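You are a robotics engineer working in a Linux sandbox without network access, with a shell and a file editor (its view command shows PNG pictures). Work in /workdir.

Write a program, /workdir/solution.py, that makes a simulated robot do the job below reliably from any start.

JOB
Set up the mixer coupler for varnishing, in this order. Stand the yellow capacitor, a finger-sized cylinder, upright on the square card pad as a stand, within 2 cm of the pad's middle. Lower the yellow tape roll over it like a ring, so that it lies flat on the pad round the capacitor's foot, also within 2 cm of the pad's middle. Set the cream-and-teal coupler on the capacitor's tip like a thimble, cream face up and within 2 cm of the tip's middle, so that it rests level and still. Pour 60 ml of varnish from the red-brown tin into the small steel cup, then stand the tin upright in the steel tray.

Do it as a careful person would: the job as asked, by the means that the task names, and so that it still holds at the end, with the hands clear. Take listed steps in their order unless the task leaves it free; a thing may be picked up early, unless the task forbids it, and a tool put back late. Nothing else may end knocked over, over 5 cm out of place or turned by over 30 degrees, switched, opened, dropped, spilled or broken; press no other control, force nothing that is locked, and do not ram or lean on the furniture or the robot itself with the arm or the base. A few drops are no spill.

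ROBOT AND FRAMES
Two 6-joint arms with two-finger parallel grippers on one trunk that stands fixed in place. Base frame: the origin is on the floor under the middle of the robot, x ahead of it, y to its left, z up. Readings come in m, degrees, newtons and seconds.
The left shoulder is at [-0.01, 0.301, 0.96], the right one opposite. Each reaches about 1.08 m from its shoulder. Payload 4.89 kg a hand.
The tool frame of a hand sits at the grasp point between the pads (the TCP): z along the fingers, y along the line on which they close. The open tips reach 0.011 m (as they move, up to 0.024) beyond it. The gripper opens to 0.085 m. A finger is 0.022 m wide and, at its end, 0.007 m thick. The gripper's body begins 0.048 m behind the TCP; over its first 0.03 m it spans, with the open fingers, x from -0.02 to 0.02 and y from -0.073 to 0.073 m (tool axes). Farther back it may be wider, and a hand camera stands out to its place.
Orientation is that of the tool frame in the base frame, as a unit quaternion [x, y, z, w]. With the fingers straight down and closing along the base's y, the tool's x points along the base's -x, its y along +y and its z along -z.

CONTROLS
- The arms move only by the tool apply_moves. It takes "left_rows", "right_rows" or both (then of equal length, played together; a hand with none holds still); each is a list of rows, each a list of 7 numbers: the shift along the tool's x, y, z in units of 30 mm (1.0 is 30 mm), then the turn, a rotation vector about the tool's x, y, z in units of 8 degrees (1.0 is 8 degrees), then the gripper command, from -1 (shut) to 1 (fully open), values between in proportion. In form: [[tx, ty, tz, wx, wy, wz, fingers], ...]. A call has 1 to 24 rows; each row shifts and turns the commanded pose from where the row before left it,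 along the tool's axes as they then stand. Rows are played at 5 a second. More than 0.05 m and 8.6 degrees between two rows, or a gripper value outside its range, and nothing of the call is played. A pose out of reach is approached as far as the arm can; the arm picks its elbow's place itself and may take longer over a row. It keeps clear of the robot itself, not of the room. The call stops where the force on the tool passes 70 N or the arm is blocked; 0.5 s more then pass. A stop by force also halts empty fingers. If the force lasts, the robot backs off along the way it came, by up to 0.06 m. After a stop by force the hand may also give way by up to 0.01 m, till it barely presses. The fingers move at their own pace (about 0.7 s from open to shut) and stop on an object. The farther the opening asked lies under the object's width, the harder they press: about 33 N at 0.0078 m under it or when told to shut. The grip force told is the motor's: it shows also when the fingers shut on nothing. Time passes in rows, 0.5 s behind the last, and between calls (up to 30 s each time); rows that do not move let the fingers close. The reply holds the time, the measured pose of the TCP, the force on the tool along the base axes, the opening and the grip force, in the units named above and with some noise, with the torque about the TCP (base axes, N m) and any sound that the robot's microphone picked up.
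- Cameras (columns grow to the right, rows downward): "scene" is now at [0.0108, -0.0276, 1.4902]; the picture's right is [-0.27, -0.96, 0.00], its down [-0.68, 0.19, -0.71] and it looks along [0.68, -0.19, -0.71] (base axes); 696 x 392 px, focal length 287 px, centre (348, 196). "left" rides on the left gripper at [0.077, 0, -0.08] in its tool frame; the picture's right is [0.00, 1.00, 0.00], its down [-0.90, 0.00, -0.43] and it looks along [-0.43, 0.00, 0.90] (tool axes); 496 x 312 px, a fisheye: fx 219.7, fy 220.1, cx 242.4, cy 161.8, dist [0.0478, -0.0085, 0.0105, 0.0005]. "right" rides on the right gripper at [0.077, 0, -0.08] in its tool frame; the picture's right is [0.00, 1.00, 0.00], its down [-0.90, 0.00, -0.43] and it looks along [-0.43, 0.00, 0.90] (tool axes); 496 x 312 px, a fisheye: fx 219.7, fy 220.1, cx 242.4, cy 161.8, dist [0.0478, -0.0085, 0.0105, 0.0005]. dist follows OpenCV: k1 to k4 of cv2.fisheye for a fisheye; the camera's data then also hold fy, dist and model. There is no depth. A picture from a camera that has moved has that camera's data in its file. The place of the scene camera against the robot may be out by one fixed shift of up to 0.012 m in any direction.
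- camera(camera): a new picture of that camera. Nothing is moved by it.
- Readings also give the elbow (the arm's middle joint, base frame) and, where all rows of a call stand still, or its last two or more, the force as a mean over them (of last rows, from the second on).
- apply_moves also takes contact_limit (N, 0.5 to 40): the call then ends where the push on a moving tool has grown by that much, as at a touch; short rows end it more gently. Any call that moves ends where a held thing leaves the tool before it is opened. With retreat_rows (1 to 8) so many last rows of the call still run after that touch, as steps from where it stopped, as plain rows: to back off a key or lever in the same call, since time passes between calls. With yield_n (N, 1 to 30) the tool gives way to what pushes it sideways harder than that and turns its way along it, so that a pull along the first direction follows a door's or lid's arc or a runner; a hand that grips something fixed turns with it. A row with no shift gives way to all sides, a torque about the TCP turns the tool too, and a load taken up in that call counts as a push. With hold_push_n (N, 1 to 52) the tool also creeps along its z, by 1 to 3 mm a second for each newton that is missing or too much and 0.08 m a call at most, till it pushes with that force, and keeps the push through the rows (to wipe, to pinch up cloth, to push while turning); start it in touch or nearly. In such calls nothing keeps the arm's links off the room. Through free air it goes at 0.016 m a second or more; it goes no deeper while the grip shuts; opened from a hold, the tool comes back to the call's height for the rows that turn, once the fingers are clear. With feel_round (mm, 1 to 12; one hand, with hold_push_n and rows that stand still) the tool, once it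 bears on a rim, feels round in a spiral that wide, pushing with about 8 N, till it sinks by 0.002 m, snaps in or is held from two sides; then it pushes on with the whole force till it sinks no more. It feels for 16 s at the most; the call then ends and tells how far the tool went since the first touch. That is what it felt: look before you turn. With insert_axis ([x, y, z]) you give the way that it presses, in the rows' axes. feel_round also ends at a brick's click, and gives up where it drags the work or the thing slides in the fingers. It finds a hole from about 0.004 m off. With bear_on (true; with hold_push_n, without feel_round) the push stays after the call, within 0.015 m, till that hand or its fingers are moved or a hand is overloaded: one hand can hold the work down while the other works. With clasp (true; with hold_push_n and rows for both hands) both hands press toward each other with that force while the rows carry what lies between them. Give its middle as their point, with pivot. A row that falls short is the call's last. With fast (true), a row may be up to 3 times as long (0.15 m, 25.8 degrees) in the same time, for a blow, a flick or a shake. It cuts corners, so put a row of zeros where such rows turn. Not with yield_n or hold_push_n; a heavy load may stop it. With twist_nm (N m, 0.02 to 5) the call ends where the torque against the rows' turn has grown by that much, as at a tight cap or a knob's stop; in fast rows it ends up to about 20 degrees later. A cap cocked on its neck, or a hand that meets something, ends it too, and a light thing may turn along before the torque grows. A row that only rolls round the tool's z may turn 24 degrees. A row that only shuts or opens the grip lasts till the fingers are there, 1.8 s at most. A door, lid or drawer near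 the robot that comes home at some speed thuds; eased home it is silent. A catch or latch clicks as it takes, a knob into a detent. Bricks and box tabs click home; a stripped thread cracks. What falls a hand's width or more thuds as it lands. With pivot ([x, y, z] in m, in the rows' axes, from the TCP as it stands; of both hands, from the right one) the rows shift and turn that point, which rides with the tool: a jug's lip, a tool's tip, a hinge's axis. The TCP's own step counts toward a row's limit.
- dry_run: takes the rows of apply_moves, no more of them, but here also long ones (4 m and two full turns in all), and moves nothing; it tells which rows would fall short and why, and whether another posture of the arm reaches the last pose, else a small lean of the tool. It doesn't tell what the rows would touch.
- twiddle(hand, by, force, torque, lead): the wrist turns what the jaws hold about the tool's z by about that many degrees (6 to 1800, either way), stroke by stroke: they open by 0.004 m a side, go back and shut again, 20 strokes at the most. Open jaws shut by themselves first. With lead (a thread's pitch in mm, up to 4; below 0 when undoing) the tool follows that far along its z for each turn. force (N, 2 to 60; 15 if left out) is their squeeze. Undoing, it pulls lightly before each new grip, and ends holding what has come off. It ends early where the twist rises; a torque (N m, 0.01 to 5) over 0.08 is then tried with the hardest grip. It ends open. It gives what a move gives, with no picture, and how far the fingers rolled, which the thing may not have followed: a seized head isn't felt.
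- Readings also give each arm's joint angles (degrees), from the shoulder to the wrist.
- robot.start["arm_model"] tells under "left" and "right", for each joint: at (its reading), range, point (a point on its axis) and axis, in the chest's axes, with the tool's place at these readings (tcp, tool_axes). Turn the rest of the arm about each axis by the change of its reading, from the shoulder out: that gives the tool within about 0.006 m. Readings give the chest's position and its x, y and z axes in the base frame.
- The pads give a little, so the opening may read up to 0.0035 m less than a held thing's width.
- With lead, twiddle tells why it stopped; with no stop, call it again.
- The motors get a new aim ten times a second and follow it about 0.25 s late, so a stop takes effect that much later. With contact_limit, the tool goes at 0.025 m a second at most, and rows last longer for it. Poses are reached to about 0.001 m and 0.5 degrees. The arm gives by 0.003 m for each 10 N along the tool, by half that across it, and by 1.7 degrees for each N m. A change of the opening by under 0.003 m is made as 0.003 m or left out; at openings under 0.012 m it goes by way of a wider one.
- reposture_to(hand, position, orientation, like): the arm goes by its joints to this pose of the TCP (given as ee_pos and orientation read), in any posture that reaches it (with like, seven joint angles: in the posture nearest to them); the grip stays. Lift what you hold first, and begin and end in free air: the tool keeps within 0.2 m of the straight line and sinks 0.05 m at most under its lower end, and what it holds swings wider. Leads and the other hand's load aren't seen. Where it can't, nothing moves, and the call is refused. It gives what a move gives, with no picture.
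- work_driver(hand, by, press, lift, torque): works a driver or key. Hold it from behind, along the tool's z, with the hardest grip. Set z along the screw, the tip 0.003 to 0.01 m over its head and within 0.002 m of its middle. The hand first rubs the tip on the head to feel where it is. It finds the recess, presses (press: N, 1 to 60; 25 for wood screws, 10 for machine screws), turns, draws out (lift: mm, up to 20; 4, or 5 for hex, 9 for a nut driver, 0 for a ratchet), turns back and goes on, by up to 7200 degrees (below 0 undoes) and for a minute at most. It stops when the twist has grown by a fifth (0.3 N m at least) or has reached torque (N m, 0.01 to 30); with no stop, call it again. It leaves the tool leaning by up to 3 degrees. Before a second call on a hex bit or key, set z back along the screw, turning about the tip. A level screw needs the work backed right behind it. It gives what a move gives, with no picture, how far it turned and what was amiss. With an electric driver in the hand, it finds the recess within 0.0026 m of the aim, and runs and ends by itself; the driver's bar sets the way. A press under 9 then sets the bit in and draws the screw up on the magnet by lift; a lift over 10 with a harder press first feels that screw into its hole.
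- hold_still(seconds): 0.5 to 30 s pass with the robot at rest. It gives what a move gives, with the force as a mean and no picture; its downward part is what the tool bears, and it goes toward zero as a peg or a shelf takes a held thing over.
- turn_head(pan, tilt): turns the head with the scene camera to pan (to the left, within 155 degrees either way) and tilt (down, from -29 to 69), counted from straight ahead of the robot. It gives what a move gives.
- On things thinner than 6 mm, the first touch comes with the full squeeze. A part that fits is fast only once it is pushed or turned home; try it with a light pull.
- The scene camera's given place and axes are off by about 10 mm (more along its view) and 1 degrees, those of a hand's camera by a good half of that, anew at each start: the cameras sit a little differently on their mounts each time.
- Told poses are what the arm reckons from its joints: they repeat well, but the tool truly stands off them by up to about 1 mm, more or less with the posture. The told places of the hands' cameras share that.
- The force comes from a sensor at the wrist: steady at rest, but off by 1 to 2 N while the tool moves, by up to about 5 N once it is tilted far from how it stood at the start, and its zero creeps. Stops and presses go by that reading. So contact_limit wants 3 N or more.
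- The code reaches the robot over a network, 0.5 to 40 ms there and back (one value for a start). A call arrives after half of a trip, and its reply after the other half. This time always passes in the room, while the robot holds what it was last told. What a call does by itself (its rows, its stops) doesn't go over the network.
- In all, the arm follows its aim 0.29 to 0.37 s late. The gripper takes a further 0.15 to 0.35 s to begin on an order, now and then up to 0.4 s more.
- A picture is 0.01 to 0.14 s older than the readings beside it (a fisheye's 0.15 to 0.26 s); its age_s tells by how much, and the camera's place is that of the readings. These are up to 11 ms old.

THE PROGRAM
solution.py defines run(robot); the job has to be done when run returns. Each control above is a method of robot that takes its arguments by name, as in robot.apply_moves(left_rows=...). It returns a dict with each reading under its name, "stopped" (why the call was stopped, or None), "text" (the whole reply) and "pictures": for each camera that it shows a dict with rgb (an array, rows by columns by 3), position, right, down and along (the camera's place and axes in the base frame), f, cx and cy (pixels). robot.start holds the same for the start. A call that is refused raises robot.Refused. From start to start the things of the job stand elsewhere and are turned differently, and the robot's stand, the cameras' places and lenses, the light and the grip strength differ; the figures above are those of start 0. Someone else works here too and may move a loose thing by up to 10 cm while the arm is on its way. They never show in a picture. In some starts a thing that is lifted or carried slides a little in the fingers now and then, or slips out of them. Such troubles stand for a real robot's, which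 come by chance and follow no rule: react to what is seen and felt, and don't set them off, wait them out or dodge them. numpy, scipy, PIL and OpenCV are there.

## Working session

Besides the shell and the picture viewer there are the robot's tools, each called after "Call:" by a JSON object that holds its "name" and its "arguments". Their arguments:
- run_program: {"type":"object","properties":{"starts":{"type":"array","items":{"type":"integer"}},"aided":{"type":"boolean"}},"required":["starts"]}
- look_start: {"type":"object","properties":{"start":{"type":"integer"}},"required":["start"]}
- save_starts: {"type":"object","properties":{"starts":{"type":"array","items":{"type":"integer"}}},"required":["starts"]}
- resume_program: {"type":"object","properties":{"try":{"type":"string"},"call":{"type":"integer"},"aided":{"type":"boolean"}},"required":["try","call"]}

Start 0 reads:
time: 0.0
left_ee_pos: [0.5593, -0.0304, 1.0562]
left_orientation: [0.0, 1.0, 0.0, 0.0]
left_contact_force: [0.0, 0.0, 0.0]
left_wrist_torque: [0.0, 0.0, 0.0]
left_gripper_width: 0.0853
left_grip_force: 0.1
left_joint angles: [30.6, 23.6, 0.0, 73.9, 97.5, 90.0, 30.5]
left_elbow: [0.2029, 0.3271, 1.3492]
right_ee_pos: [0.4718, -0.4279, 1.1256]
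right_orientation: [0.0, 1.0, 0.0, 0.0]
right_contact_force: [0.0, 0.0, 0.0]
right_wrist_torque: [0.0, 0.0, 0.0]
right_gripper_width: 0.0853
right_grip_force: 0.0
right_joint angles: [-20.1, -13.9, 0.0, 104.7, 90.7, 90.0, -20.1]
right_elbow: [-0.0339, -0.3779, 1.3721]
chest position: [0.0002, 0.0, 0.9599]
chest axes: [[1.0, 0.0, 0.0], [0.0, 1.0, 0.0], [0.0, 0.0, 1.0]]
head pan, tilt: [-15.9, 44.8]
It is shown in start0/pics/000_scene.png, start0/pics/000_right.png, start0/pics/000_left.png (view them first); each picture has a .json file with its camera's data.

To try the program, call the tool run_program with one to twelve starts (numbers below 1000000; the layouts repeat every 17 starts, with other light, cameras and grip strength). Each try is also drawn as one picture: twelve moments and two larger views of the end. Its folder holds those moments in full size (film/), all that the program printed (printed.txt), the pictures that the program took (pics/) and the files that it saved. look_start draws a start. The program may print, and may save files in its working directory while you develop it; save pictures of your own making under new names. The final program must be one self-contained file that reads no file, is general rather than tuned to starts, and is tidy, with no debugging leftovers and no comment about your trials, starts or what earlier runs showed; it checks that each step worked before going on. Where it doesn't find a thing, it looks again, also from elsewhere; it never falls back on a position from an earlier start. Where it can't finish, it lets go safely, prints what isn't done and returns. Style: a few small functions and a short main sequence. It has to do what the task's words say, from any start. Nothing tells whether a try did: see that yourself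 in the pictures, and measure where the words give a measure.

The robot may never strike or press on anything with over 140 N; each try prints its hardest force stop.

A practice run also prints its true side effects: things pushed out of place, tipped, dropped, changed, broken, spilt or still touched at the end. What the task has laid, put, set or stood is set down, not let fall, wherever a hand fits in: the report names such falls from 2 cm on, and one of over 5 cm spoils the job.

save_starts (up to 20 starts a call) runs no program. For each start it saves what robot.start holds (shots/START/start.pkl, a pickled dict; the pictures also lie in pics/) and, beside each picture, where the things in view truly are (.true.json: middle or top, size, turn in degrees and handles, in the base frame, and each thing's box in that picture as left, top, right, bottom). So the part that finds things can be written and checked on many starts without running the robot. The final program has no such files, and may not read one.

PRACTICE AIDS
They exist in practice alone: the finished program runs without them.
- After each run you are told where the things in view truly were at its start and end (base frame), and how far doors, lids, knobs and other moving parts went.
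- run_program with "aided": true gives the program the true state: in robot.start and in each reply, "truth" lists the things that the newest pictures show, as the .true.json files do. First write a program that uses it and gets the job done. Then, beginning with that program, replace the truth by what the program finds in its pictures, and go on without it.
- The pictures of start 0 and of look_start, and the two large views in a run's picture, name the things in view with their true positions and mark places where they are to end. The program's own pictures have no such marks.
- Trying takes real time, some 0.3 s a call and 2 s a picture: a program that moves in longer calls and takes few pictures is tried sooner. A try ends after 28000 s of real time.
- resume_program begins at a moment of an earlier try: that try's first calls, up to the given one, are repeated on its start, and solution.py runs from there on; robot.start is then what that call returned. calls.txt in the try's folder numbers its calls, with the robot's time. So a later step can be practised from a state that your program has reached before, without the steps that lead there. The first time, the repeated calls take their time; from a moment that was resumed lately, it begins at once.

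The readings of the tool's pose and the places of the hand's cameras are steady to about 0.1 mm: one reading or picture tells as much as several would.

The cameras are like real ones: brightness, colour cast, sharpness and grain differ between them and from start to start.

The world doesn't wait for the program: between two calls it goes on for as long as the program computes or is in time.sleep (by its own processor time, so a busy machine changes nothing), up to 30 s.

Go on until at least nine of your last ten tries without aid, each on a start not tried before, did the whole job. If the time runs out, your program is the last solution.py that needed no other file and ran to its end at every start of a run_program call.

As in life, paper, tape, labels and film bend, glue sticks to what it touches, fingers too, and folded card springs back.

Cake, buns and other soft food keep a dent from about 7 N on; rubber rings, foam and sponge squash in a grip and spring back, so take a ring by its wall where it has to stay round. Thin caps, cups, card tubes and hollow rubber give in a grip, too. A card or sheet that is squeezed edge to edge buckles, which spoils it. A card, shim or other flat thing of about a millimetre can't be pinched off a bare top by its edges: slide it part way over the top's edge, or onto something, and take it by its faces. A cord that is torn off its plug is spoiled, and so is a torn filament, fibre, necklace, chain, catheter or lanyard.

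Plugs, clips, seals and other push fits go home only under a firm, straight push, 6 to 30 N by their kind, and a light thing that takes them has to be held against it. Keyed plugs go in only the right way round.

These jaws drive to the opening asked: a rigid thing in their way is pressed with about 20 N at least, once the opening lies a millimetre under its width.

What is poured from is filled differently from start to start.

```bash
cd /workdir; ls -laR . | head -50; cat start0/pics/*.json; nproc; free -g; python3 -c "import cv2, numpy, scipy; print(cv2.__version__, numpy.__version__, scipy.__version__)"; python3 --version
```

```text
.:
total 16
drwxr-xr-x  4 agent agent 4096 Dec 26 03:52 .
drwxr-xr-x 22 root  root  4096 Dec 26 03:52 ..
drwxr-xr-x  2 agent agent 4096 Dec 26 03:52 pics
drwxr-xr-x  3 agent agent 4096 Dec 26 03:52 start0

./pics:
total 8
drwxr-xr-x 2 agent agent 4096 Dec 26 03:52 .
drwxr-xr-x 4 agent agent 4096 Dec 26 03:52 ..

./start0:
total 12
drwxr-xr-x 3 agent agent 4096 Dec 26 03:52 .
drwxr-xr-x 4 agent agent 4096 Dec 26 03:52 ..
drwxr-xr-x 2 agent agent 4096 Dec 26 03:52 pics

./start0/pics:
total 920
drwxr-xr-x 2 agent agent   4096 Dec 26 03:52 .
drwxr-xr-x 3 agent agent   4096 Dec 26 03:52 ..
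-rw-r--r-- 1 agent agent    272 Jan  1  1970 000_left.json
-rw-r--r-- 1 agent agent 232375 Jan  1  1970 000_left.png
-rw-r--r-- 1 agent agent    271 Jan  1  1970 000_right.json
-rw-r--r-- 1 agent agent 235934 Jan  1  1970 000_right.png
-rw-r--r-- 1 agent agent    199 Jan  1  1970 000_scene.json
-rw-r--r-- 1 agent agent 447909 Jan  1  1970 000_scene.png
{"position": [0.4816, -0.0309, 1.1377], "right": [0.0011, 1.0, -0.0005], "down": [0.903, -0.0008, 0.4296], "along": [0.4296, -0.0009, -0.903], "f": 219.7, "cx": 242.4, "cy": 161.8, "fy": 220.1, "dist": [0.0478, -0.0085, 0.0105, 0.0005], "model": "fisheye", "age_s": 0.178}{"position": [0.3944, -0.4278, 1.2049], "right": [0.0001, 1.0, -0.0002], "down": [0.9027, -0.0, 0.4302], "along": [0.4302, -0.0002, -0.9027], "f": 219.7, "cx": 242.4, "cy": 161.8, "fy": 220.1, "dist": [0.0478, -0.0085, 0.0105, 0.0005], "model": "fisheye", "age_s": 0.174}{"position": [0.0108, -0.0276, 1.4902], "right": [-0.2739, -0.9617, 0.0], "down": [-0.6781, 0.1931, -0.7091], "along": [0.682, -0.1942, -0.7051], "f": 287.1, "cx": 348.0, "cy": 196.0, "age_s": 0.087}2
               total        used        free      shared  buff/cache   available
Mem:               3           0           3           0           0           3
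Swap:              0           0           0
4.12.0 2.3.5 1.16.1
Python 3.13.15
```

View /workdir/start0/pics/000_scene.png

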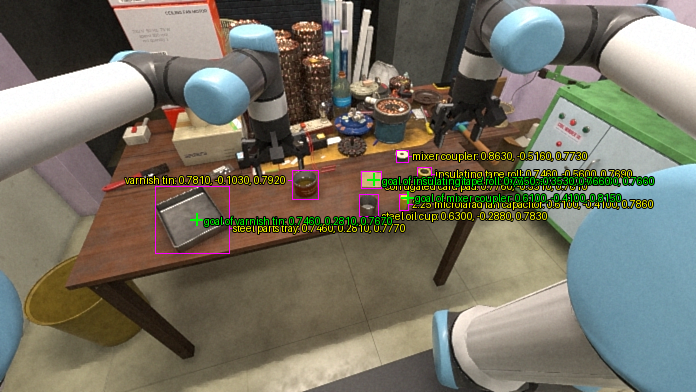

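View /workdir/start0/pics/000_right.png

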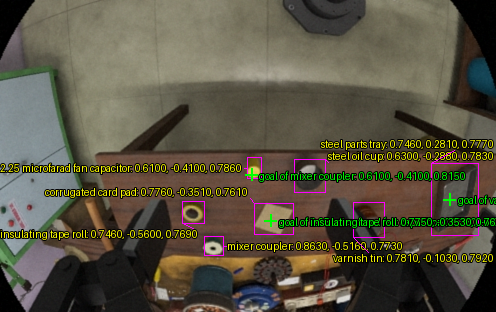

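View /workdir/start0/pics/000_left.png

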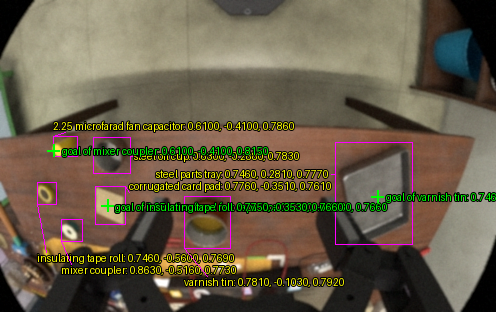

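Call:
{"name": "save_starts", "arguments": {"starts": [0,1,2,3,4,5,6,7,8,9,10,11,12,13,14,15,16]}}

```text
shots/0: start.pkl, pics/000_scene.true.json, pics/000_right.true.json, pics/000_left.true.json
shots/1: start.pkl, pics/000_scene.true.json, pics/000_right.true.json, pics/000_left.true.json
shots/2: start.pkl, pics/000_scene.true.json, pics/000_right.true.json, pics/000_left.true.json
shots/3: start.pkl, pics/000_scene.true.json, pics/000_right.true.json, pics/000_left.true.json
shots/4: start.pkl, pics/000_scene.true.json, pics/000_right.true.json, pics/000_left.true.json
shots/5: start.pkl, pics/000_scene.true.json, pics/000_right.true.json, pics/000_left.true.json
shots/6: start.pkl, pics/000_scene.true.json, pics/000_right.true.json, pics/000_left.true.json
shots/7: start.pkl, pics/000_scene.true.json, pics/000_right.true.json, pics/000_left.true.json
shots/8: start.pkl, pics/000_scene.true.json, pics/000_right.true.json, pics/000_left.true.json
shots/9: start.pkl, pics/000_scene.true.json, pics/000_right.true.json, pics/000_left.true.json
shots/10: start.pkl, pics/000_scene.true.json, pics/000_right.true.json, pics/000_left.true.json
shots/11: start.pkl, pics/000_scene.true.json, pics/000_right.true.json, pics/000_left.true.json
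shots/12: start.pkl, pics/000_scene.true.json, pics/000_right.true.json, pics/000_left.true.json
shots/13: start.pkl, pics/000_scene.true.json, pics/000_right.true.json, pics/000_left.true.json
shots/14: start.pkl, pics/000_scene.true.json, pics/000_right.true.json, pics/000_left.true.json
shots/15: start.pkl, pics/000_scene.true.json, pics/000_right.true.json, pics/000_left.true.json
shots/16: start.pkl, pics/000_scene.true.json, pics/000_right.true.json, pics/000_left.true.json
```

```bash
cd /workdir; ls shots/0 shots/0/pics; cat shots/0/pics/000_scene.true.json; echo; python3 -c "
import pickle
d=pickle.load(open('shots/0/start.pkl','rb'))
for k,v in d.items():
    if k=='pictures':
        for c,p in v.items(): print(c,{a:(b if a!='rgb' else b.shape) for a,b in p.items()})
    else: print(k,v)
"
```

```text
shots/0:
pics
start.pkl

shots/0/pics:
000_left.json
000_left.png
000_left.true.json
000_right.json
000_right.png
000_right.true.json
000_scene.json
000_scene.png
000_scene.true.json
{"time_s": 0.0, "things": [{"name": "2.25 microfarad fan capacitor", "centre": [0.61, -0.41, 0.786], "size": [0.027, 0.027, 0.052], "yaw": 39.0, "tilt": 0, "foot_top_z": [0.76, 0.812], "box": [399, 194, 408, 210]}, {"name": "corrugated card pad", "centre": [0.776, -0.351, 0.761], "size": [0.11, 0.111, 0.003], "yaw": 131.0, "tilt": 0, "foot_top_z": [0.76, 0.763], "box": [361, 171, 381, 188]}, {"name": "insulating tape roll", "centre": [0.746, -0.56, 0.769], "size": [0.053, 0.05, 0.018], "yaw": -71.0, "tilt": 0, "foot_top_z": [0.76, 0.778], "box": [417, 167, 431, 179]}, {"name": "mixer coupler", "centre": [0.863, -0.516, 0.773], "size": [0.052, 0.052, 0.026], "yaw": 132.0, "tilt": 0, "foot_top_z": [0.76, 0.786], "box": [396, 150, 408, 162]}, {"name": "varnish tin", "centre": [0.781,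 -0.103, 0.792], "size": [0.084, 0.084, 0.065], "yaw": -75.0, "tilt": 0, "foot_top_z": [0.76, 0.825], "box": [292, 170, 318, 199]}, {"name": "steel oil cup", "centre": [0.63, -0.288, 0.783], "size": [0.064, 0.061, 0.045], "yaw": 37.0, "tilt": 0, "foot_top_z": [0.76, 0.805], "box": [359, 194, 378, 216]}, {"name": "steel parts tray", "centre": [0.746, 0.281, 0.777], "size": [0.16, 0.22, 0.035], "yaw": -66.0, "tilt": 0, "foot_top_z": [0.76, 0.795], "box": [155, 186, 229, 253]}]}
stopped None
text time: 0.0
left_ee_pos: [0.5593, -0.0304, 1.0562]
left_orientation: [0.0, 1.0, 0.0, 0.0]
left_contact_force: [0.0, 0.0, 0.0]
left_wrist_torque: [0.0, 0.0, 0.0]
left_gripper_width: 0.0853
left_grip_force: 0.1
left_joint angles: [30.6, 23.6, 0.0, 73.9, 97.5, 90.0, 30.5]
left_elbow: [0.2029, 0.3271, 1.3492]
right_ee_pos: [0.4718, -0.4279, 1.1256]
right_orientation: [0.0, 1.0, 0.0, 0.0]
right_contact_force: [0.0, 0.0, 0.0]
right_wrist_torque: [0.0, 0.0, 0.0]
right_gripper_width: 0.0853
right_grip_force: 0.0
right_joint angles: [-20.1, -13.9, 0.0, 104.7, 90.7, 90.0, -20.1]
right_elbow: [-0.0339, -0.3779, 1.3721]
chest position: [0.0002, 0.0, 0.9599]
chest axes: [[1.0, 0.0, 0.0], [0.0, 1.0, 0.0], [0.0, 0.0, 1.0]]
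head pan, tilt: [-15.9, 44.8]
time 0.0
left_ee_pos [0.5593, -0.0304, 1.0562]
left_orientation [0.0, 1.0, 0.0, 0.0]
left_contact_force [0.0, 0.0, 0.0]
left_wrist_torque [0.0, 0.0, 0.0]
left_gripper_width 0.0853
left_grip_force 0.1
left_joint angles [30.6, 23.6, 0.0, 73.9, 97.5, 90.0, 30.5]
left_elbow [0.2029, 0.3271, 1.3492]
right_ee_pos [0.4718, -0.4279, 1.1256]
right_orientation [0.0, 1.0, 0.0, 0.0]
right_contact_force [0.0, 0.0, 0.0]
right_wrist_torque [0.0, 0.0, 0.0]
right_gripper_width 0.0853
right_grip_force 0.0
right_joint angles [-20.1, -13.9, 0.0, 104.7, 90.7, 90.0, -20.1]
right_elbow [-0.0339, -0.3779, 1.3721]
chest position [0.0002, 0.0, 0.9599]
chest axes [[1.0, 0.0, 0.0], [0.0, 1.0, 0.0], [0.0, 0.0, 1.0]]
head pan, tilt [-15.9, 44.8]
scene {'position': array([ 0.0108, -0.0276,  1.4902]), 'right': array([-0.2739, -0.9617,  0.    ]), 'down': array([-0.6781,  0.1931, -0.7091]), 'along': array([ 0.682 , -0.1942, -0.7051]), 'f': 287.1, 'cx': 348.0, 'cy': 196.0, 'age_s': 0.087, 'rgb': (392, 696, 3)}
right {'position': array([ 0.3944, -0.4278,  1.2049]), 'right': array([ 1.e-04,  1.e+00, -2.e-04]), 'down': array([ 0.9027, -0.    ,  0.4302]), 'along': array([ 4.302e-01, -2.000e-04, -9.027e-01]), 'f': 219.7, 'cx': 242.4, 'cy': 161.8, 'fy': 220.1, 'dist': array([ 0.0478, -0.0085,  0.0105,  0.0005]), 'model': 'fisheye', 'age_s': 0.174, 'rgb': (312, 496, 3)}
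left {'position': array([ 0.4816, -0.0309,  1.1377]), 'right': array([ 1.1e-03,  1.0e+00, -5.0e-04]), 'down': array([ 9.030e-01, -8.000e-04,  4.296e-01]), 'along': array([ 4.296e-01, -9.000e-04, -9.030e-01]), 'f': 219.7, 'cx': 242.4, 'cy': 161.8, 'fy': 220.1, 'dist': array([ 0.0478, -0.0085,  0.0105,  0.0005]), 'model': 'fisheye', 'age_s': 0.178, 'rgb': (312, 496, 3)}
arm_model {'left': {'at': [30.56, 23.64, 0.0, 73.85, 97.48, 89.98, 30.52], 'range': [[-170.0, 170.0], [-95.0, 112.0], [0.0, 0.0], [2.0, 164.0], [-66.0, 273.0], [-170.0, 170.0], [-175.0, 175.0]], 'point': [[0.06, 0.42, 0.0], [-0.0102, 0.3012, 0.0], [-0.0102, 0.3012, 0.0], [0.2032, 0.3273, 0.3893], [0.5379, 0.1297, 0.3382], [0.4733, 0.0204, 0.3382], [0.5594, -0.0305, 0.2382]], 'axis': [[0.0, 0.0, -1.0], [0.5084, 0.8611, 0.0], [0.0, 0.0, 0.0], [0.5084, 0.8611, 0.0], [-0.5084, -0.8611, 0.0], [0.8611, -0.5084, -0.0002], [0.0004, 0.0002, 1.0]], 'slides': [False, False, False, False, False, False, False], 'tcp': [0.5593, -0.0305, 0.0962], 'tool_axes': [[-1.0, 0.0007, 0.0004], [0.0007, 1.0, -0.0002], [-0.0004, -0.0002, -1.0]]}, 'right': {'at': [-20.09, -13.95, 0.0, 104.67, 90.71, 89.99, -20.1], 'range': [[-170.0, 170.0], [-95.0, 112.0], [0.0, 0.0], [2.0, 164.0], [-66.0, 273.0], [-170.0, 170.0], [-175.0, 175.0]], 'point': [[0.06, -0.42, 0.0], [0.1074, -0.2904, 0.0], [0.1074, -0.2904, 0.0], [-0.0338, -0.3783, 0.4125], [0.3343, -0.5129, 0.4075], [0.378, -0.3936, 0.4075], [0.4719, -0.4279, 0.3075]], 'axis': [[0.0, 0.0, 1.0], [0.3434, 0.9392, 0.0], [0.0, 0.0, 0.0], [0.3434, 0.9392, 0.0], [-0.3434, -0.9392, 0.0], [-0.9392, 0.3434, 0.0001], [-0.0001, 0.0001, -1.0]], 'slides': [False, False, False, False, False, False, False], 'tcp': [0.4719, -0.4279, 0.1655], 'tool_axes': [[-1.0, -0.0002, 0.0001], [-0.0002, 1.0, 0.0001],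 [-0.0001, 0.0001, -1.0]]}}
```

```bash
cd /workdir; cat > show.py <<'E'
import pickle, json, numpy as np
for s in range(17):
    d=pickle.load(open(f'shots/{s}/start.pkl','rb'))
    print('---',s,'L',d['left_ee_pos'],d['left_orientation'],'R',d['right_ee_pos'],d['right_orientation'],d['head pan, tilt'],d['chest position'], d['pictures']['scene']['position'], d['pictures']['scene']['f'])
    th={}
    for c in ['scene','left','right']:
        for t in json.load(open(f'shots/{s}/pics/000_{c}.true.json'))['things']:
            th.setdefault(t['name'],[t,[]])[1].append(c[0])
    for n,(t,c) in th.items():
        print('   ',n[:22].ljust(22),t['centre'],t['size'],t['yaw'],t['tilt'],t['foot_top_z'],''.join(c), {k:v for k,v in t.items() if k not in ('name','centre','size','yaw','tilt','foot_top_z','box')})
E
python3 show.py
python3 -c "
import pickle,numpy as np
from PIL import Image
ims=[pickle.load(open(f'shots/{s}/start.pkl','rb'))['pictures']['scene']['rgb'] for s in range(17)]
for k in range(3):
    sub=ims[k*6:k*6+6]
    while len(sub)<6: sub.append(np.zeros_like(ims[0]))
    Image.fromarray(np.vstack([np.hstack(sub[i*2:i*2+2]) for i in range(3)])).save(f'pics/m{k}.png')
"
```

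```text
--- 0 L [0.5593, -0.0304, 1.0562] [0.0, 1.0, 0.0, 0.0] R [0.4718, -0.4279, 1.1256] [0.0, 1.0, 0.0, 0.0] [-15.9, 44.8] [0.0002, 0.0, 0.9599] [ 0.0108 -0.0276  1.4902] 287.1
    2.25 microfarad fan ca [0.61, -0.41, 0.786] [0.027, 0.027, 0.052] 39.0 0 [0.76, 0.812] slr {}
    corrugated card pad    [0.776, -0.351, 0.761] [0.11, 0.111, 0.003] 131.0 0 [0.76, 0.763] slr {}
    insulating tape roll   [0.746, -0.56, 0.769] [0.053, 0.05, 0.018] -71.0 0 [0.76, 0.778] slr {}
    mixer coupler          [0.863, -0.516, 0.773] [0.052, 0.052, 0.026] 132.0 0 [0.76, 0.786] slr {}
    varnish tin            [0.781, -0.103, 0.792] [0.084, 0.084, 0.065] -75.0 0 [0.76, 0.825] slr {}
    steel oil cup          [0.63, -0.288, 0.783] [0.064, 0.061, 0.045] 37.0 0 [0.76, 0.805] slr {}
    steel parts tray       [0.746, 0.281, 0.777] [0.16, 0.22, 0.035] -66.0 0 [0.76, 0.795] slr {}
--- 1 L [0.6102, 0.3647, 1.1309] [0.0, 1.0, 0.0, 0.0] R [0.575, -0.2059, 1.1223] [0.0, 1.0, 0.0, 0.0] [18.9, 40.2] [0.0, 0.0, 0.9602] [0.0139 0.0342 1.4985] 266.8
    2.25 microfarad fan ca [0.666, -0.109, 0.786] [0.027, 0.027, 0.052] 156.0 0 [0.76, 0.812] slr {}
    corrugated card pad    [0.781, 0.142, 0.761] [0.11, 0.111, 0.003] -168.0 0 [0.76, 0.763] slr {}
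    insulating tape roll   [0.744, -0.299, 0.769] [0.053, 0.05, 0.018] 97.0 0 [0.76, 0.778] slr {}
    mixer coupler          [0.745, -0.045, 0.773] [0.052, 0.052, 0.026] 6.0 0 [0.76, 0.786] slr {}
    varnish tin            [0.731, 0.275, 0.792] [0.084, 0.084, 0.065] -3.0 0 [0.76, 0.825] slr {}
    steel oil cup          [0.92, 0.176, 0.783] [0.064, 0.061, 0.045] 178.0 0 [0.76, 0.805] slr {}
    steel parts tray       [0.804, 0.495, 0.777] [0.16, 0.22, 0.035] -2.0 0 [0.76, 0.795] slr {}
--- 2 L [0.534, 0.17, 1.0783] [0.0, 1.0, 0.0, 0.0] R [0.6195, -0.3453, 1.0848] [0.001, 1.0, -0.001, 0.0] [3.4, 46.1] [-0.0, -0.0, 0.9601] [0.0131 0.0059 1.488 ] 303.5
    2.25 microfarad fan ca [0.934, -0.253, 0.786] [0.027, 0.027, 0.052] 109.0 0 [0.76, 0.812] slr {}
    corrugated card pad    [0.728, 0.008, 0.761] [0.11, 0.111, 0.003] 37.0 0 [0.76, 0.763] slr {}
    insulating tape roll   [0.811, -0.246, 0.769] [0.053, 0.05, 0.018] -1.0 0 [0.76, 0.778] slr {}
    mixer coupler          [0.713, -0.168, 0.773] [0.052, 0.052, 0.026] -82.0 0 [0.76, 0.786] slr {}
    varnish tin            [0.98, 0.371, 0.792] [0.084, 0.084, 0.065] 86.0 0 [0.76, 0.825] slr {}
    steel oil cup          [0.732, 0.146, 0.783] [0.064, 0.061, 0.045] 145.0 0 [0.76, 0.805] slr {}
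    steel parts tray       [0.797, 0.339, 0.777] [0.16, 0.22, 0.035] 179.0 0 [0.76, 0.795] slr {}
--- 3 L [0.6476, 0.4228, 1.0505] [0.0, 1.0, 0.0, 0.0] R [0.5358, -0.1639, 1.1143] [0.0, 1.0, 0.001, 0.001] [8.6, 48.6] [-0.0001, -0.0002, 0.9599] [0.0091 0.0144 1.4837] 302.0
    2.25 microfarad fan ca [0.742, -0.223, 0.786] [0.027, 0.027, 0.052] 22.0 0 [0.76, 0.812] slr {}
    corrugated card pad    [0.759, 0.047, 0.761] [0.11, 0.111, 0.003] 7.0 0 [0.76, 0.763] slr {}
    insulating tape roll   [0.761, -0.306, 0.769] [0.053, 0.05, 0.018] -8.0 0 [0.76, 0.778] slr {}
    mixer coupler          [0.867, 0.064, 0.773] [0.052, 0.052, 0.026] 46.0 0 [0.76, 0.786] slr {}
    varnish tin            [0.714, 0.303, 0.792] [0.084, 0.084, 0.065] 90.0 0 [0.76, 0.825] slr {}
    steel oil cup          [0.834, 0.377, 0.783] [0.064, 0.061, 0.045] -21.0 0 [0.76, 0.805] slr {}
    steel parts tray       [0.863, 0.603, 0.777] [0.16, 0.22, 0.035] 137.0 0 [0.76, 0.795] slr {}
--- 4 L [0.5149, 0.2222, 1.0627] [0.0, 1.0, 0.0, 0.0] R [0.5719, -0.2748, 1.1141] [0.0, 1.0, 0.0, -0.001] [17.8, 48.4] [0.0002, -0.0, 0.9598] [0.0058 0.0295 1.4841] 249.5
    2.25 microfarad fan ca [0.859, -0.259, 0.786] [0.027, 0.027, 0.052] 9.0 0 [0.76, 0.812] slr {}
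    corrugated card pad    [0.637, -0.016, 0.761] [0.11, 0.111, 0.003] 5.0 0 [0.76, 0.763] slr {}
    insulating tape roll   [0.736, -0.074, 0.769] [0.053, 0.05, 0.018] -127.0 0 [0.76, 0.778] slr {}
    mixer coupler          [0.683, -0.309, 0.773] [0.052, 0.052, 0.026] 149.0 0 [0.76, 0.786] slr {}
    varnish tin            [0.86, 0.311, 0.792] [0.084, 0.084, 0.065] -171.0 0 [0.76, 0.825] slr {}
    steel oil cup          [0.799, 0.177, 0.783] [0.064, 0.061, 0.045] -43.0 0 [0.76, 0.805] slr {}
    steel parts tray       [0.676, 0.627, 0.777] [0.16, 0.22, 0.035] -88.0 0 [0.76, 0.795] slr {}
--- 5 L [0.4727, 0.0389, 1.1041] [0.0, 1.0, 0.0, 0.0] R [0.6278, -0.4781, 1.0494] [0.001, 1.0, 0.0, 0.0] [-4.5, 56.3] [-0.0001, 0.0, 0.96] [-5.0000e-04 -6.7000e-03  1.4714e+00] 234.9
    2.25 microfarad fan ca [0.746, -0.519, 0.786] [0.027, 0.027, 0.052] -68.0 0 [0.76, 0.812] slr {}
    corrugated card pad    [0.683, -0.109, 0.761] [0.11, 0.111, 0.003] -62.0 0 [0.76, 0.763] slr {}
    insulating tape roll   [0.724, -0.457, 0.769] [0.053, 0.05, 0.018] 0.0 0 [0.76, 0.778] slr {}
    mixer coupler          [0.662, -0.267, 0.773] [0.052, 0.052, 0.026] -96.0 0 [0.76, 0.786] slr {}
    varnish tin            [0.758, 0.074, 0.792] [0.084, 0.084, 0.065] 29.0 0 [0.76, 0.825] slr {}
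    steel oil cup          [0.641, 0.134, 0.783] [0.064, 0.061, 0.045] -157.0 0 [0.76, 0.805] slr {}
    steel parts tray       [0.687, 0.37, 0.777] [0.16, 0.22, 0.035] 159.0 0 [0.76, 0.795] slr {}
    128 mm rewound stator  [1.044, -0.485, 0.891] [0.128, 0.128, 0.028] -90.0 0 [0.877, 0.905] slr {}
--- 6 L [0.5521, 0.2517, 1.089] [0.0, 1.0, 0.0, 0.0] R [0.5017, -0.25, 1.0831] [0.0, 1.0, 0.0, 0.0] [-1.1, 38.2] [0.0001, -0.0002, 0.9601] [ 0.0215 -0.002   1.5023] 276.5
    2.25 microfarad fan ca [0.695, -0.307, 0.786] [0.027, 0.027, 0.052] -131.0 0 [0.76, 0.812] slr {}
    corrugated card pad    [0.665, 0.02, 0.761] [0.11, 0.111, 0.003] -86.0 0 [0.76, 0.763] slr {}
    insulating tape roll   [0.651, -0.215, 0.769] [0.053, 0.05, 0.018] 7.0 0 [0.76, 0.778] slr {}
    mixer coupler          [0.716, -0.142, 0.773] [0.052, 0.052, 0.026] -171.0 0 [0.76, 0.786] slr {}
    varnish tin            [0.59, 0.228, 0.792] [0.084, 0.084, 0.065] 171.0 0 [0.76, 0.825] slr {}
    steel oil cup          [0.689, 0.237, 0.783] [0.064, 0.061, 0.045] 86.0 0 [0.76, 0.805] slr {}
    steel parts tray       [0.738, 0.472, 0.777] [0.16, 0.22, 0.035] 155.0 0 [0.76, 0.795] slr {}
--- 7 L [0.5557, 0.0716, 1.0846] [-0.001, 1.0, 0.0, 0.0] R [0.622, -0.417, 1.0517] [0.0, 1.0, 0.0, 0.0] [1.1, 36.5] [-0.0001, 0.0001, 0.9601] [0.023  0.0021 1.5055] 292.0
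    2.25 microfarad fan ca [0.832, -0.348, 0.786] [0.027, 0.027, 0.052] -113.0 0 [0.76, 0.812] slr {}
    corrugated card pad    [0.736, -0.212, 0.761] [0.11, 0.111, 0.003] 60.0 0 [0.76, 0.763] slr {}
    insulating tape roll   [0.867, -0.489, 0.769] [0.053, 0.05, 0.018] 137.0 0 [0.76, 0.778] slr {}
    mixer coupler          [0.661, -0.393, 0.773] [0.052, 0.052, 0.026] -16.0 0 [0.76, 0.786] slr {}
    varnish tin            [0.638, -0.072, 0.792] [0.084, 0.084, 0.065] -38.0 0 [0.76, 0.825] slr {}
    steel oil cup          [0.792, -0.057, 0.783] [0.064, 0.061, 0.045] 106.0 0 [0.76, 0.805] slr {}
    steel parts tray       [0.751, 0.283, 0.777] [0.16, 0.22, 0.035] -168.0 0 [0.76, 0.795] slr {}
--- 8 L [0.5357, 0.1654, 1.1261] [0.0, 1.0, 0.0, 0.0] R [0.5131, -0.3415, 1.1418] [0.0, 1.0, 0.0, 0.0] [11.7, 40.9] [0.0001, 0.0002, 0.96] [0.0167 0.0212 1.4971] 261.0
    2.25 microfarad fan ca [0.815, -0.492, 0.786] [0.027, 0.027, 0.052] -124.0 0 [0.76, 0.812] slr {}
    corrugated card pad    [0.748, -0.09, 0.761] [0.11, 0.111, 0.003] 171.0 0 [0.76, 0.763] slr {}
    insulating tape roll   [0.741, -0.551, 0.769] [0.053, 0.05, 0.018] 165.0 0 [0.76, 0.778] slr {}
    mixer coupler          [0.635, -0.012, 0.773] [0.052, 0.052, 0.026] 125.0 0 [0.76, 0.786] slr {}
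    varnish tin            [0.745, 0.281, 0.792] [0.084, 0.084, 0.065] -65.0 0 [0.76, 0.825] slr {}
    steel oil cup          [0.74, 0.066, 0.783] [0.064, 0.061, 0.045] -159.0 0 [0.76, 0.805] slr {}
    steel parts tray       [0.805, 0.497, 0.777] [0.16, 0.22, 0.035] 125.0 0 [0.76, 0.795] slr {}
--- 9 L [0.5557, 0.0714, 1.0886] [0.0, 1.0, 0.0, 0.0] R [0.5598, -0.4918, 1.0675] [0.0, 1.0, 0.0, 0.0] [-13.3, 51.4] [0.0001, 0.0001, 0.9599] [ 0.0041 -0.0213  1.479 ] 258.8
    2.25 microfarad fan ca [0.83, -0.567, 0.786] [0.027, 0.027, 0.052] -98.0 0 [0.76, 0.812] slr {}
    corrugated card pad    [0.764, -0.267, 0.761] [0.11, 0.111, 0.003] 82.0 0 [0.76, 0.763] slr {}
    insulating tape roll   [0.676, -0.547, 0.769] [0.053, 0.05, 0.018] -78.0 0 [0.76, 0.778] slr {}
    mixer coupler          [0.603, -0.533, 0.773] [0.052, 0.052, 0.026] 5.0 0 [0.76, 0.786] slr {}
    varnish tin            [0.699, 0.091, 0.792] [0.084, 0.084, 0.065] -171.0 0 [0.76, 0.825] slr {}
    steel oil cup          [0.575, 0.082, 0.783] [0.064, 0.061, 0.045] 173.0 0 [0.76, 0.805] slr {}
    steel parts tray       [0.682, 0.338, 0.777] [0.16, 0.22, 0.035] -121.0 0 [0.76, 0.795] slr {}
--- 10 L [0.5814, 0.1571, 1.1098] [0.0, 1.0, 0.0, 0.001] R [0.5845, -0.4311, 1.1012] [0.0, 1.0, 0.0, 0.0] [-0.2, 48.0] [0.0, 0.0001, 0.9599] [ 1.1000e-02 -4.0000e-04  1.4848e+00] 300.6
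    2.25 microfarad fan ca [0.791, -0.528, 0.786] [0.027, 0.027, 0.052] -116.0 0 [0.76, 0.812] slr {}
    corrugated card pad    [0.653, -0.087, 0.761] [0.11, 0.111, 0.003] 98.0 0 [0.76, 0.763] slr {}
    insulating tape roll   [0.631, -0.496, 0.769] [0.053, 0.05, 0.018] -169.0 0 [0.76, 0.778] slr {}
    mixer coupler          [0.768, -0.46, 0.773] [0.052, 0.052, 0.026] -145.0 0 [0.76, 0.786] slr {}
    varnish tin            [0.874, 0.231, 0.792] [0.084, 0.084, 0.065] 7.0 0 [0.76, 0.825] slr {}
    steel oil cup          [0.621, 0.06, 0.783] [0.064, 0.061, 0.045] -48.0 0 [0.76, 0.805] slr {}
    steel parts tray       [0.678, 0.478, 0.777] [0.16, 0.22, 0.035] -151.0 0 [0.76, 0.795] slr {}
--- 11 L [0.5331, 0.1733, 1.1258] [0.0, 1.0, 0.0, 0.0] R [0.5066, -0.2395, 1.1453] [0.0, 1.0, 0.0, 0.0] [6.2, 42.0] [-0.0001, 0.0, 0.96] [0.0171 0.0112 1.4954] 310.6
    2.25 microfarad fan ca [0.61, -0.225, 0.786] [0.027, 0.027, 0.052] -32.0 0 [0.76, 0.812] slr {}
    corrugated card pad    [0.732, -0.173, 0.761] [0.11, 0.111, 0.003] -107.0 0 [0.76, 0.763] slr {}
    insulating tape roll   [0.616, -0.446, 0.769] [0.053, 0.05, 0.018] -143.0 0 [0.76, 0.778] slr {}
    mixer coupler          [0.756, -0.292, 0.773] [0.052, 0.052, 0.026] -159.0 0 [0.76, 0.786] slr {}
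    varnish tin            [0.763, 0.155, 0.792] [0.084, 0.084, 0.065] 1.0 0 [0.76, 0.825] slr {}
    steel oil cup          [0.639, 0.006, 0.783] [0.064, 0.061, 0.045] -50.0 0 [0.76, 0.805] slr {}
    steel parts tray       [0.772, 0.432, 0.777] [0.16, 0.22, 0.035] 72.0 0 [0.76, 0.795] slr {}
--- 12 L [0.6239, 0.1346, 1.0591] [0.0, 1.0, 0.0, 0.0] R [0.6794, -0.4365, 1.0686] [0.0, 1.0, 0.0, -0.001] [-14.7, 50.2] [0.0001, 0.0001, 0.96] [ 0.0051 -0.0239  1.4811] 255.9
    2.25 microfarad fan ca [0.864, -0.34, 0.786] [0.027, 0.027, 0.052] -148.0 0 [0.76, 0.812] slr {}
    corrugated card pad    [0.704, -0.274, 0.761] [0.11, 0.111, 0.003] 31.0 0 [0.76, 0.763] slr {}
    insulating tape roll   [0.948, -0.537, 0.769] [0.053, 0.05, 0.018] 105.0 0 [0.76, 0.778] slr {}
    mixer coupler          [0.679, -0.113, 0.773] [0.052, 0.052, 0.026] 51.0 0 [0.76, 0.786] slr {}
    varnish tin            [0.844, -0.072, 0.792] [0.084, 0.084, 0.065] -9.0 0 [0.76, 0.825] slr {}
    steel oil cup          [0.685, -0.021, 0.783] [0.064, 0.061, 0.045] -60.0 0 [0.76, 0.805] slr {}
    steel parts tray       [0.83, 0.294, 0.777] [0.16, 0.22, 0.035] -45.0 0 [0.76, 0.795] slr {}
--- 13 L [0.5561, 0.0716, 1.1014] [-0.001, 1.0, -0.001, 0.0] R [0.5924, -0.3757, 1.0865] [0.0, 1.0, -0.002, 0.001] [1.9, 41.2] [-0.0001, -0.0001, 0.9599] [0.0186 0.0035 1.4967] 243.3
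    2.25 microfarad fan ca [0.628, -0.361, 0.786] [0.027, 0.027, 0.052] 55.0 0 [0.76, 0.812] slr {}
    corrugated card pad    [0.655, -0.036, 0.761] [0.11, 0.111, 0.003] -152.0 0 [0.76, 0.763] slr {}
    insulating tape roll   [0.634, -0.491, 0.769] [0.053, 0.05, 0.018] -53.0 0 [0.76, 0.778] slr {}
    mixer coupler          [0.765, -0.443, 0.773] [0.052, 0.052, 0.026] 13.0 0 [0.76, 0.786] slr {}
    varnish tin            [0.704, 0.131, 0.792] [0.084, 0.084, 0.065] 150.0 0 [0.76, 0.825] slr {}
    steel oil cup          [0.816, -0.031, 0.783] [0.064, 0.061, 0.045] 161.0 0 [0.76, 0.805] slr {}
    steel parts tray       [0.746, 0.494, 0.777] [0.16, 0.22, 0.035] -32.0 0 [0.76, 0.795] slr {}
--- 14 L [0.5185, 0.2127, 1.1228] [0.001, 1.0, 0.0, 0.0] R [0.6868, -0.3352, 1.0735] [0.0, 1.0, 0.0, 0.0] [14.5, 52.7] [-0.0, 0.0001, 0.9602] [0.0019 0.0228 1.477 ] 304.7
    2.25 microfarad fan ca [0.727, -0.261, 0.786] [0.027, 0.027, 0.052] -72.0 0 [0.76, 0.812] slr {}
    corrugated card pad    [0.741, -0.067, 0.761] [0.11, 0.111, 0.003] 3.0 0 [0.76, 0.763] slr {}
    insulating tape roll   [0.889, -0.319, 0.769] [0.053, 0.05, 0.018] -123.0 0 [0.76, 0.778] slr {}
    mixer coupler          [0.67, -0.173, 0.773] [0.052, 0.052, 0.026] -128.0 0 [0.76, 0.786] slr {}
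    varnish tin            [0.682, 0.17, 0.792] [0.084, 0.084, 0.065] -167.0 0 [0.76, 0.825] slr {}
    steel oil cup          [0.817, 0.197, 0.783] [0.064, 0.061, 0.045] -169.0 0 [0.76, 0.805] slr {}
    steel parts tray       [0.727, 0.525, 0.777] [0.16, 0.22, 0.035] -23.0 0 [0.76, 0.795] slr {}
    test probe             [0.918, -0.166, 0.763] [0.008, 0.007, 0.072] 0.0 90 [0.76, 0.767] ssllrr {}Traceback (most recent call last):
  File "/workdir/show.py", line 10, in <module>
    print('   ',n[:22].ljust(22),t['centre'],t['size'],t['yaw'],t['tilt'],t['foot_top_z'],''.join(c), {k:v for k,v in t.items() if k not in ('name','centre','size','yaw','tilt','foot_top_z','box')})
                                             ~^^^^^^^^
KeyError: 'size'
```

View /workdir/pics/m0.png

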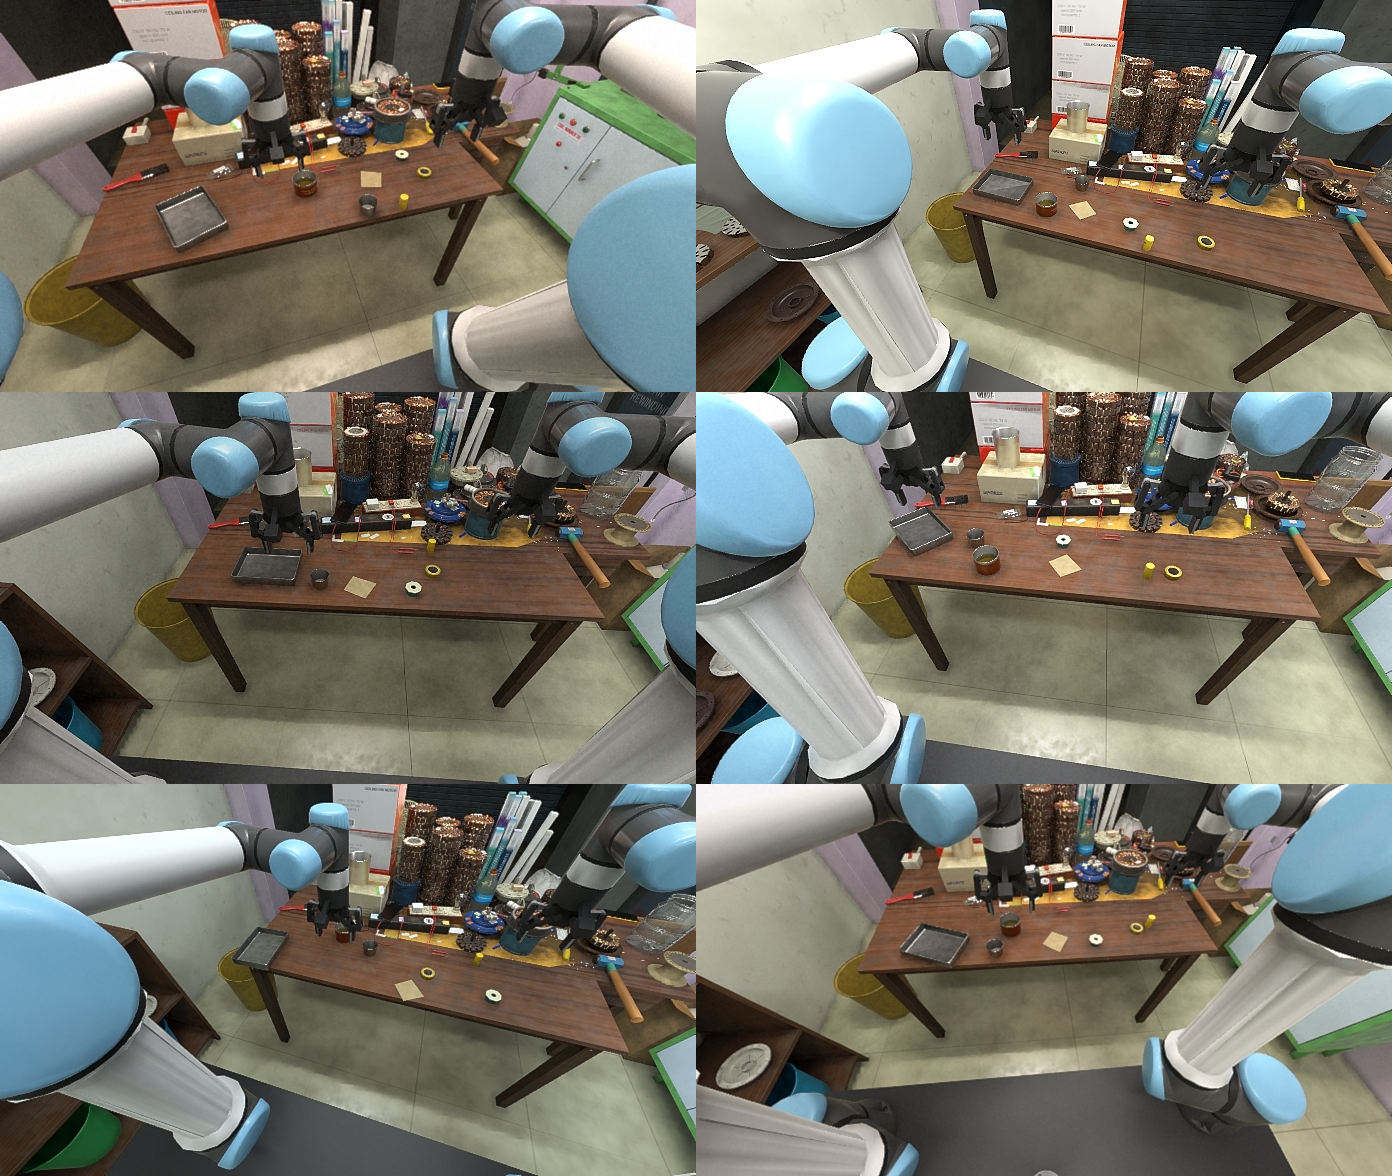

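```bash
cd /workdir; sed -i "s/t\['size'\],t\['yaw'\],t\['tilt'\],t\['foot_top_z'\]/t.get('size'),t.get('yaw'),t.get('tilt'),t.get('foot_top_z')/; s/t\['centre'\]/t.get('centre')/" show.py; python3 show.py | tail -28
python3 -c "
import pickle,numpy as np
from PIL import Image
ims=[pickle.load(open(f'shots/{s}/start.pkl','rb'))['pictures'] for s in range(17)]
sub=[ims[s][c]['rgb'] for s in range(6) for c in ('left','right')]
Image.fromarray(np.vstack([np.hstack(sub[i*3:i*3+3]) for i in range(4)])).save(f'pics/h0.png')
"
```

```text
    steel oil cup          [0.816, -0.031, 0.783] [0.064, 0.061, 0.045] 161.0 0 [0.76, 0.805] slr {}
    steel parts tray       [0.746, 0.494, 0.777] [0.16, 0.22, 0.035] -32.0 0 [0.76, 0.795] slr {}
--- 14 L [0.5185, 0.2127, 1.1228] [0.001, 1.0, 0.0, 0.0] R [0.6868, -0.3352, 1.0735] [0.0, 1.0, 0.0, 0.0] [14.5, 52.7] [-0.0, 0.0001, 0.9602] [0.0019 0.0228 1.477 ] 304.7
    2.25 microfarad fan ca [0.727, -0.261, 0.786] [0.027, 0.027, 0.052] -72.0 0 [0.76, 0.812] slr {}
    corrugated card pad    [0.741, -0.067, 0.761] [0.11, 0.111, 0.003] 3.0 0 [0.76, 0.763] slr {}
    insulating tape roll   [0.889, -0.319, 0.769] [0.053, 0.05, 0.018] -123.0 0 [0.76, 0.778] slr {}
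    mixer coupler          [0.67, -0.173, 0.773] [0.052, 0.052, 0.026] -128.0 0 [0.76, 0.786] slr {}
    varnish tin            [0.682, 0.17, 0.792] [0.084, 0.084, 0.065] -167.0 0 [0.76, 0.825] slr {}
    steel oil cup          [0.817, 0.197, 0.783] [0.064, 0.061, 0.045] -169.0 0 [0.76, 0.805] slr {}
    steel parts tray       [0.727, 0.525, 0.777] [0.16, 0.22, 0.035] -23.0 0 [0.76, 0.795] slr {}
    test probe             [0.918, -0.166, 0.763] [0.008, 0.007, 0.072] 0.0 90 [0.76, 0.767] ssllrr {}
    stator shaft           [1.034, -0.29, 0.806] None None None None slr {'moves': 'slides', 'axis': [0.0, 0.0, -1.0], 'now': 0.0, 'shut_open': [0.0, 0.01]}
--- 15 L [0.5339, 0.1709, 1.1368] [-0.001, 1.0, 0.0, -0.001] R [0.5617, -0.3121, 1.1089] [0.001, 1.0, 0.001, 0.0] [8.7, 54.3] [-0.0002, -0.0, 0.96] [0.0015 0.0135 1.4745] 262.5
    2.25 microfarad fan ca [0.599, -0.262, 0.786] [0.027, 0.027, 0.052] -99.0 0 [0.76, 0.812] slr {}
    corrugated card pad    [0.621, -0.082, 0.761] [0.11, 0.111, 0.003] -70.0 0 [0.76, 0.763] slr {}
    insulating tape roll   [0.572, -0.406, 0.769] [0.053, 0.05, 0.018] -159.0 0 [0.76, 0.778] slr {}
    mixer coupler          [0.694, -0.233, 0.773] [0.052, 0.052, 0.026] -91.0 0 [0.76, 0.786] slr {}
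    varnish tin            [0.614, 0.411, 0.792] [0.084, 0.084, 0.065] -86.0 0 [0.76, 0.825] slr {}
    steel oil cup          [0.721, 0.167, 0.783] [0.064, 0.061, 0.045] 9.0 0 [0.76, 0.805] slr {}
    steel parts tray       [0.798, 0.564, 0.777] [0.16, 0.22, 0.035] -7.0 0 [0.76, 0.795] slr {}
--- 16 L [0.4708, 0.06, 1.1416] [0.001, 1.0, 0.0, 0.0] R [0.6632, -0.3694, 1.0518] [-0.001, 1.0, -0.003, 0.001] [3.1, 40.5] [-0.0001, -0.0002, 0.9601] [0.0191 0.0057 1.498 ] 259.2
    2.25 microfarad fan ca [0.874, -0.311, 0.786] [0.027, 0.027, 0.052] 2.0 0 [0.76, 0.812] slr {}
    corrugated card pad    [0.705, -0.206, 0.761] [0.11, 0.111, 0.003] -178.0 0 [0.76, 0.763] slr {}
    insulating tape roll   [0.876, -0.525, 0.769] [0.053, 0.05, 0.018] -63.0 0 [0.76, 0.778] slr {}
    mixer coupler          [0.754, -0.349, 0.773] [0.052, 0.052, 0.026] 111.0 0 [0.76, 0.786] slr {}
    varnish tin            [0.679, 0.075, 0.792] [0.084, 0.084, 0.065] 92.0 0 [0.76, 0.825] slr {}
    steel oil cup          [0.846, 0.052, 0.783] [0.064, 0.061, 0.045] 57.0 0 [0.76, 0.805] slr {}
    steel parts tray       [0.824, 0.343, 0.777] [0.16, 0.22, 0.035] -29.0 0 [0.76, 0.795] slr {}
```

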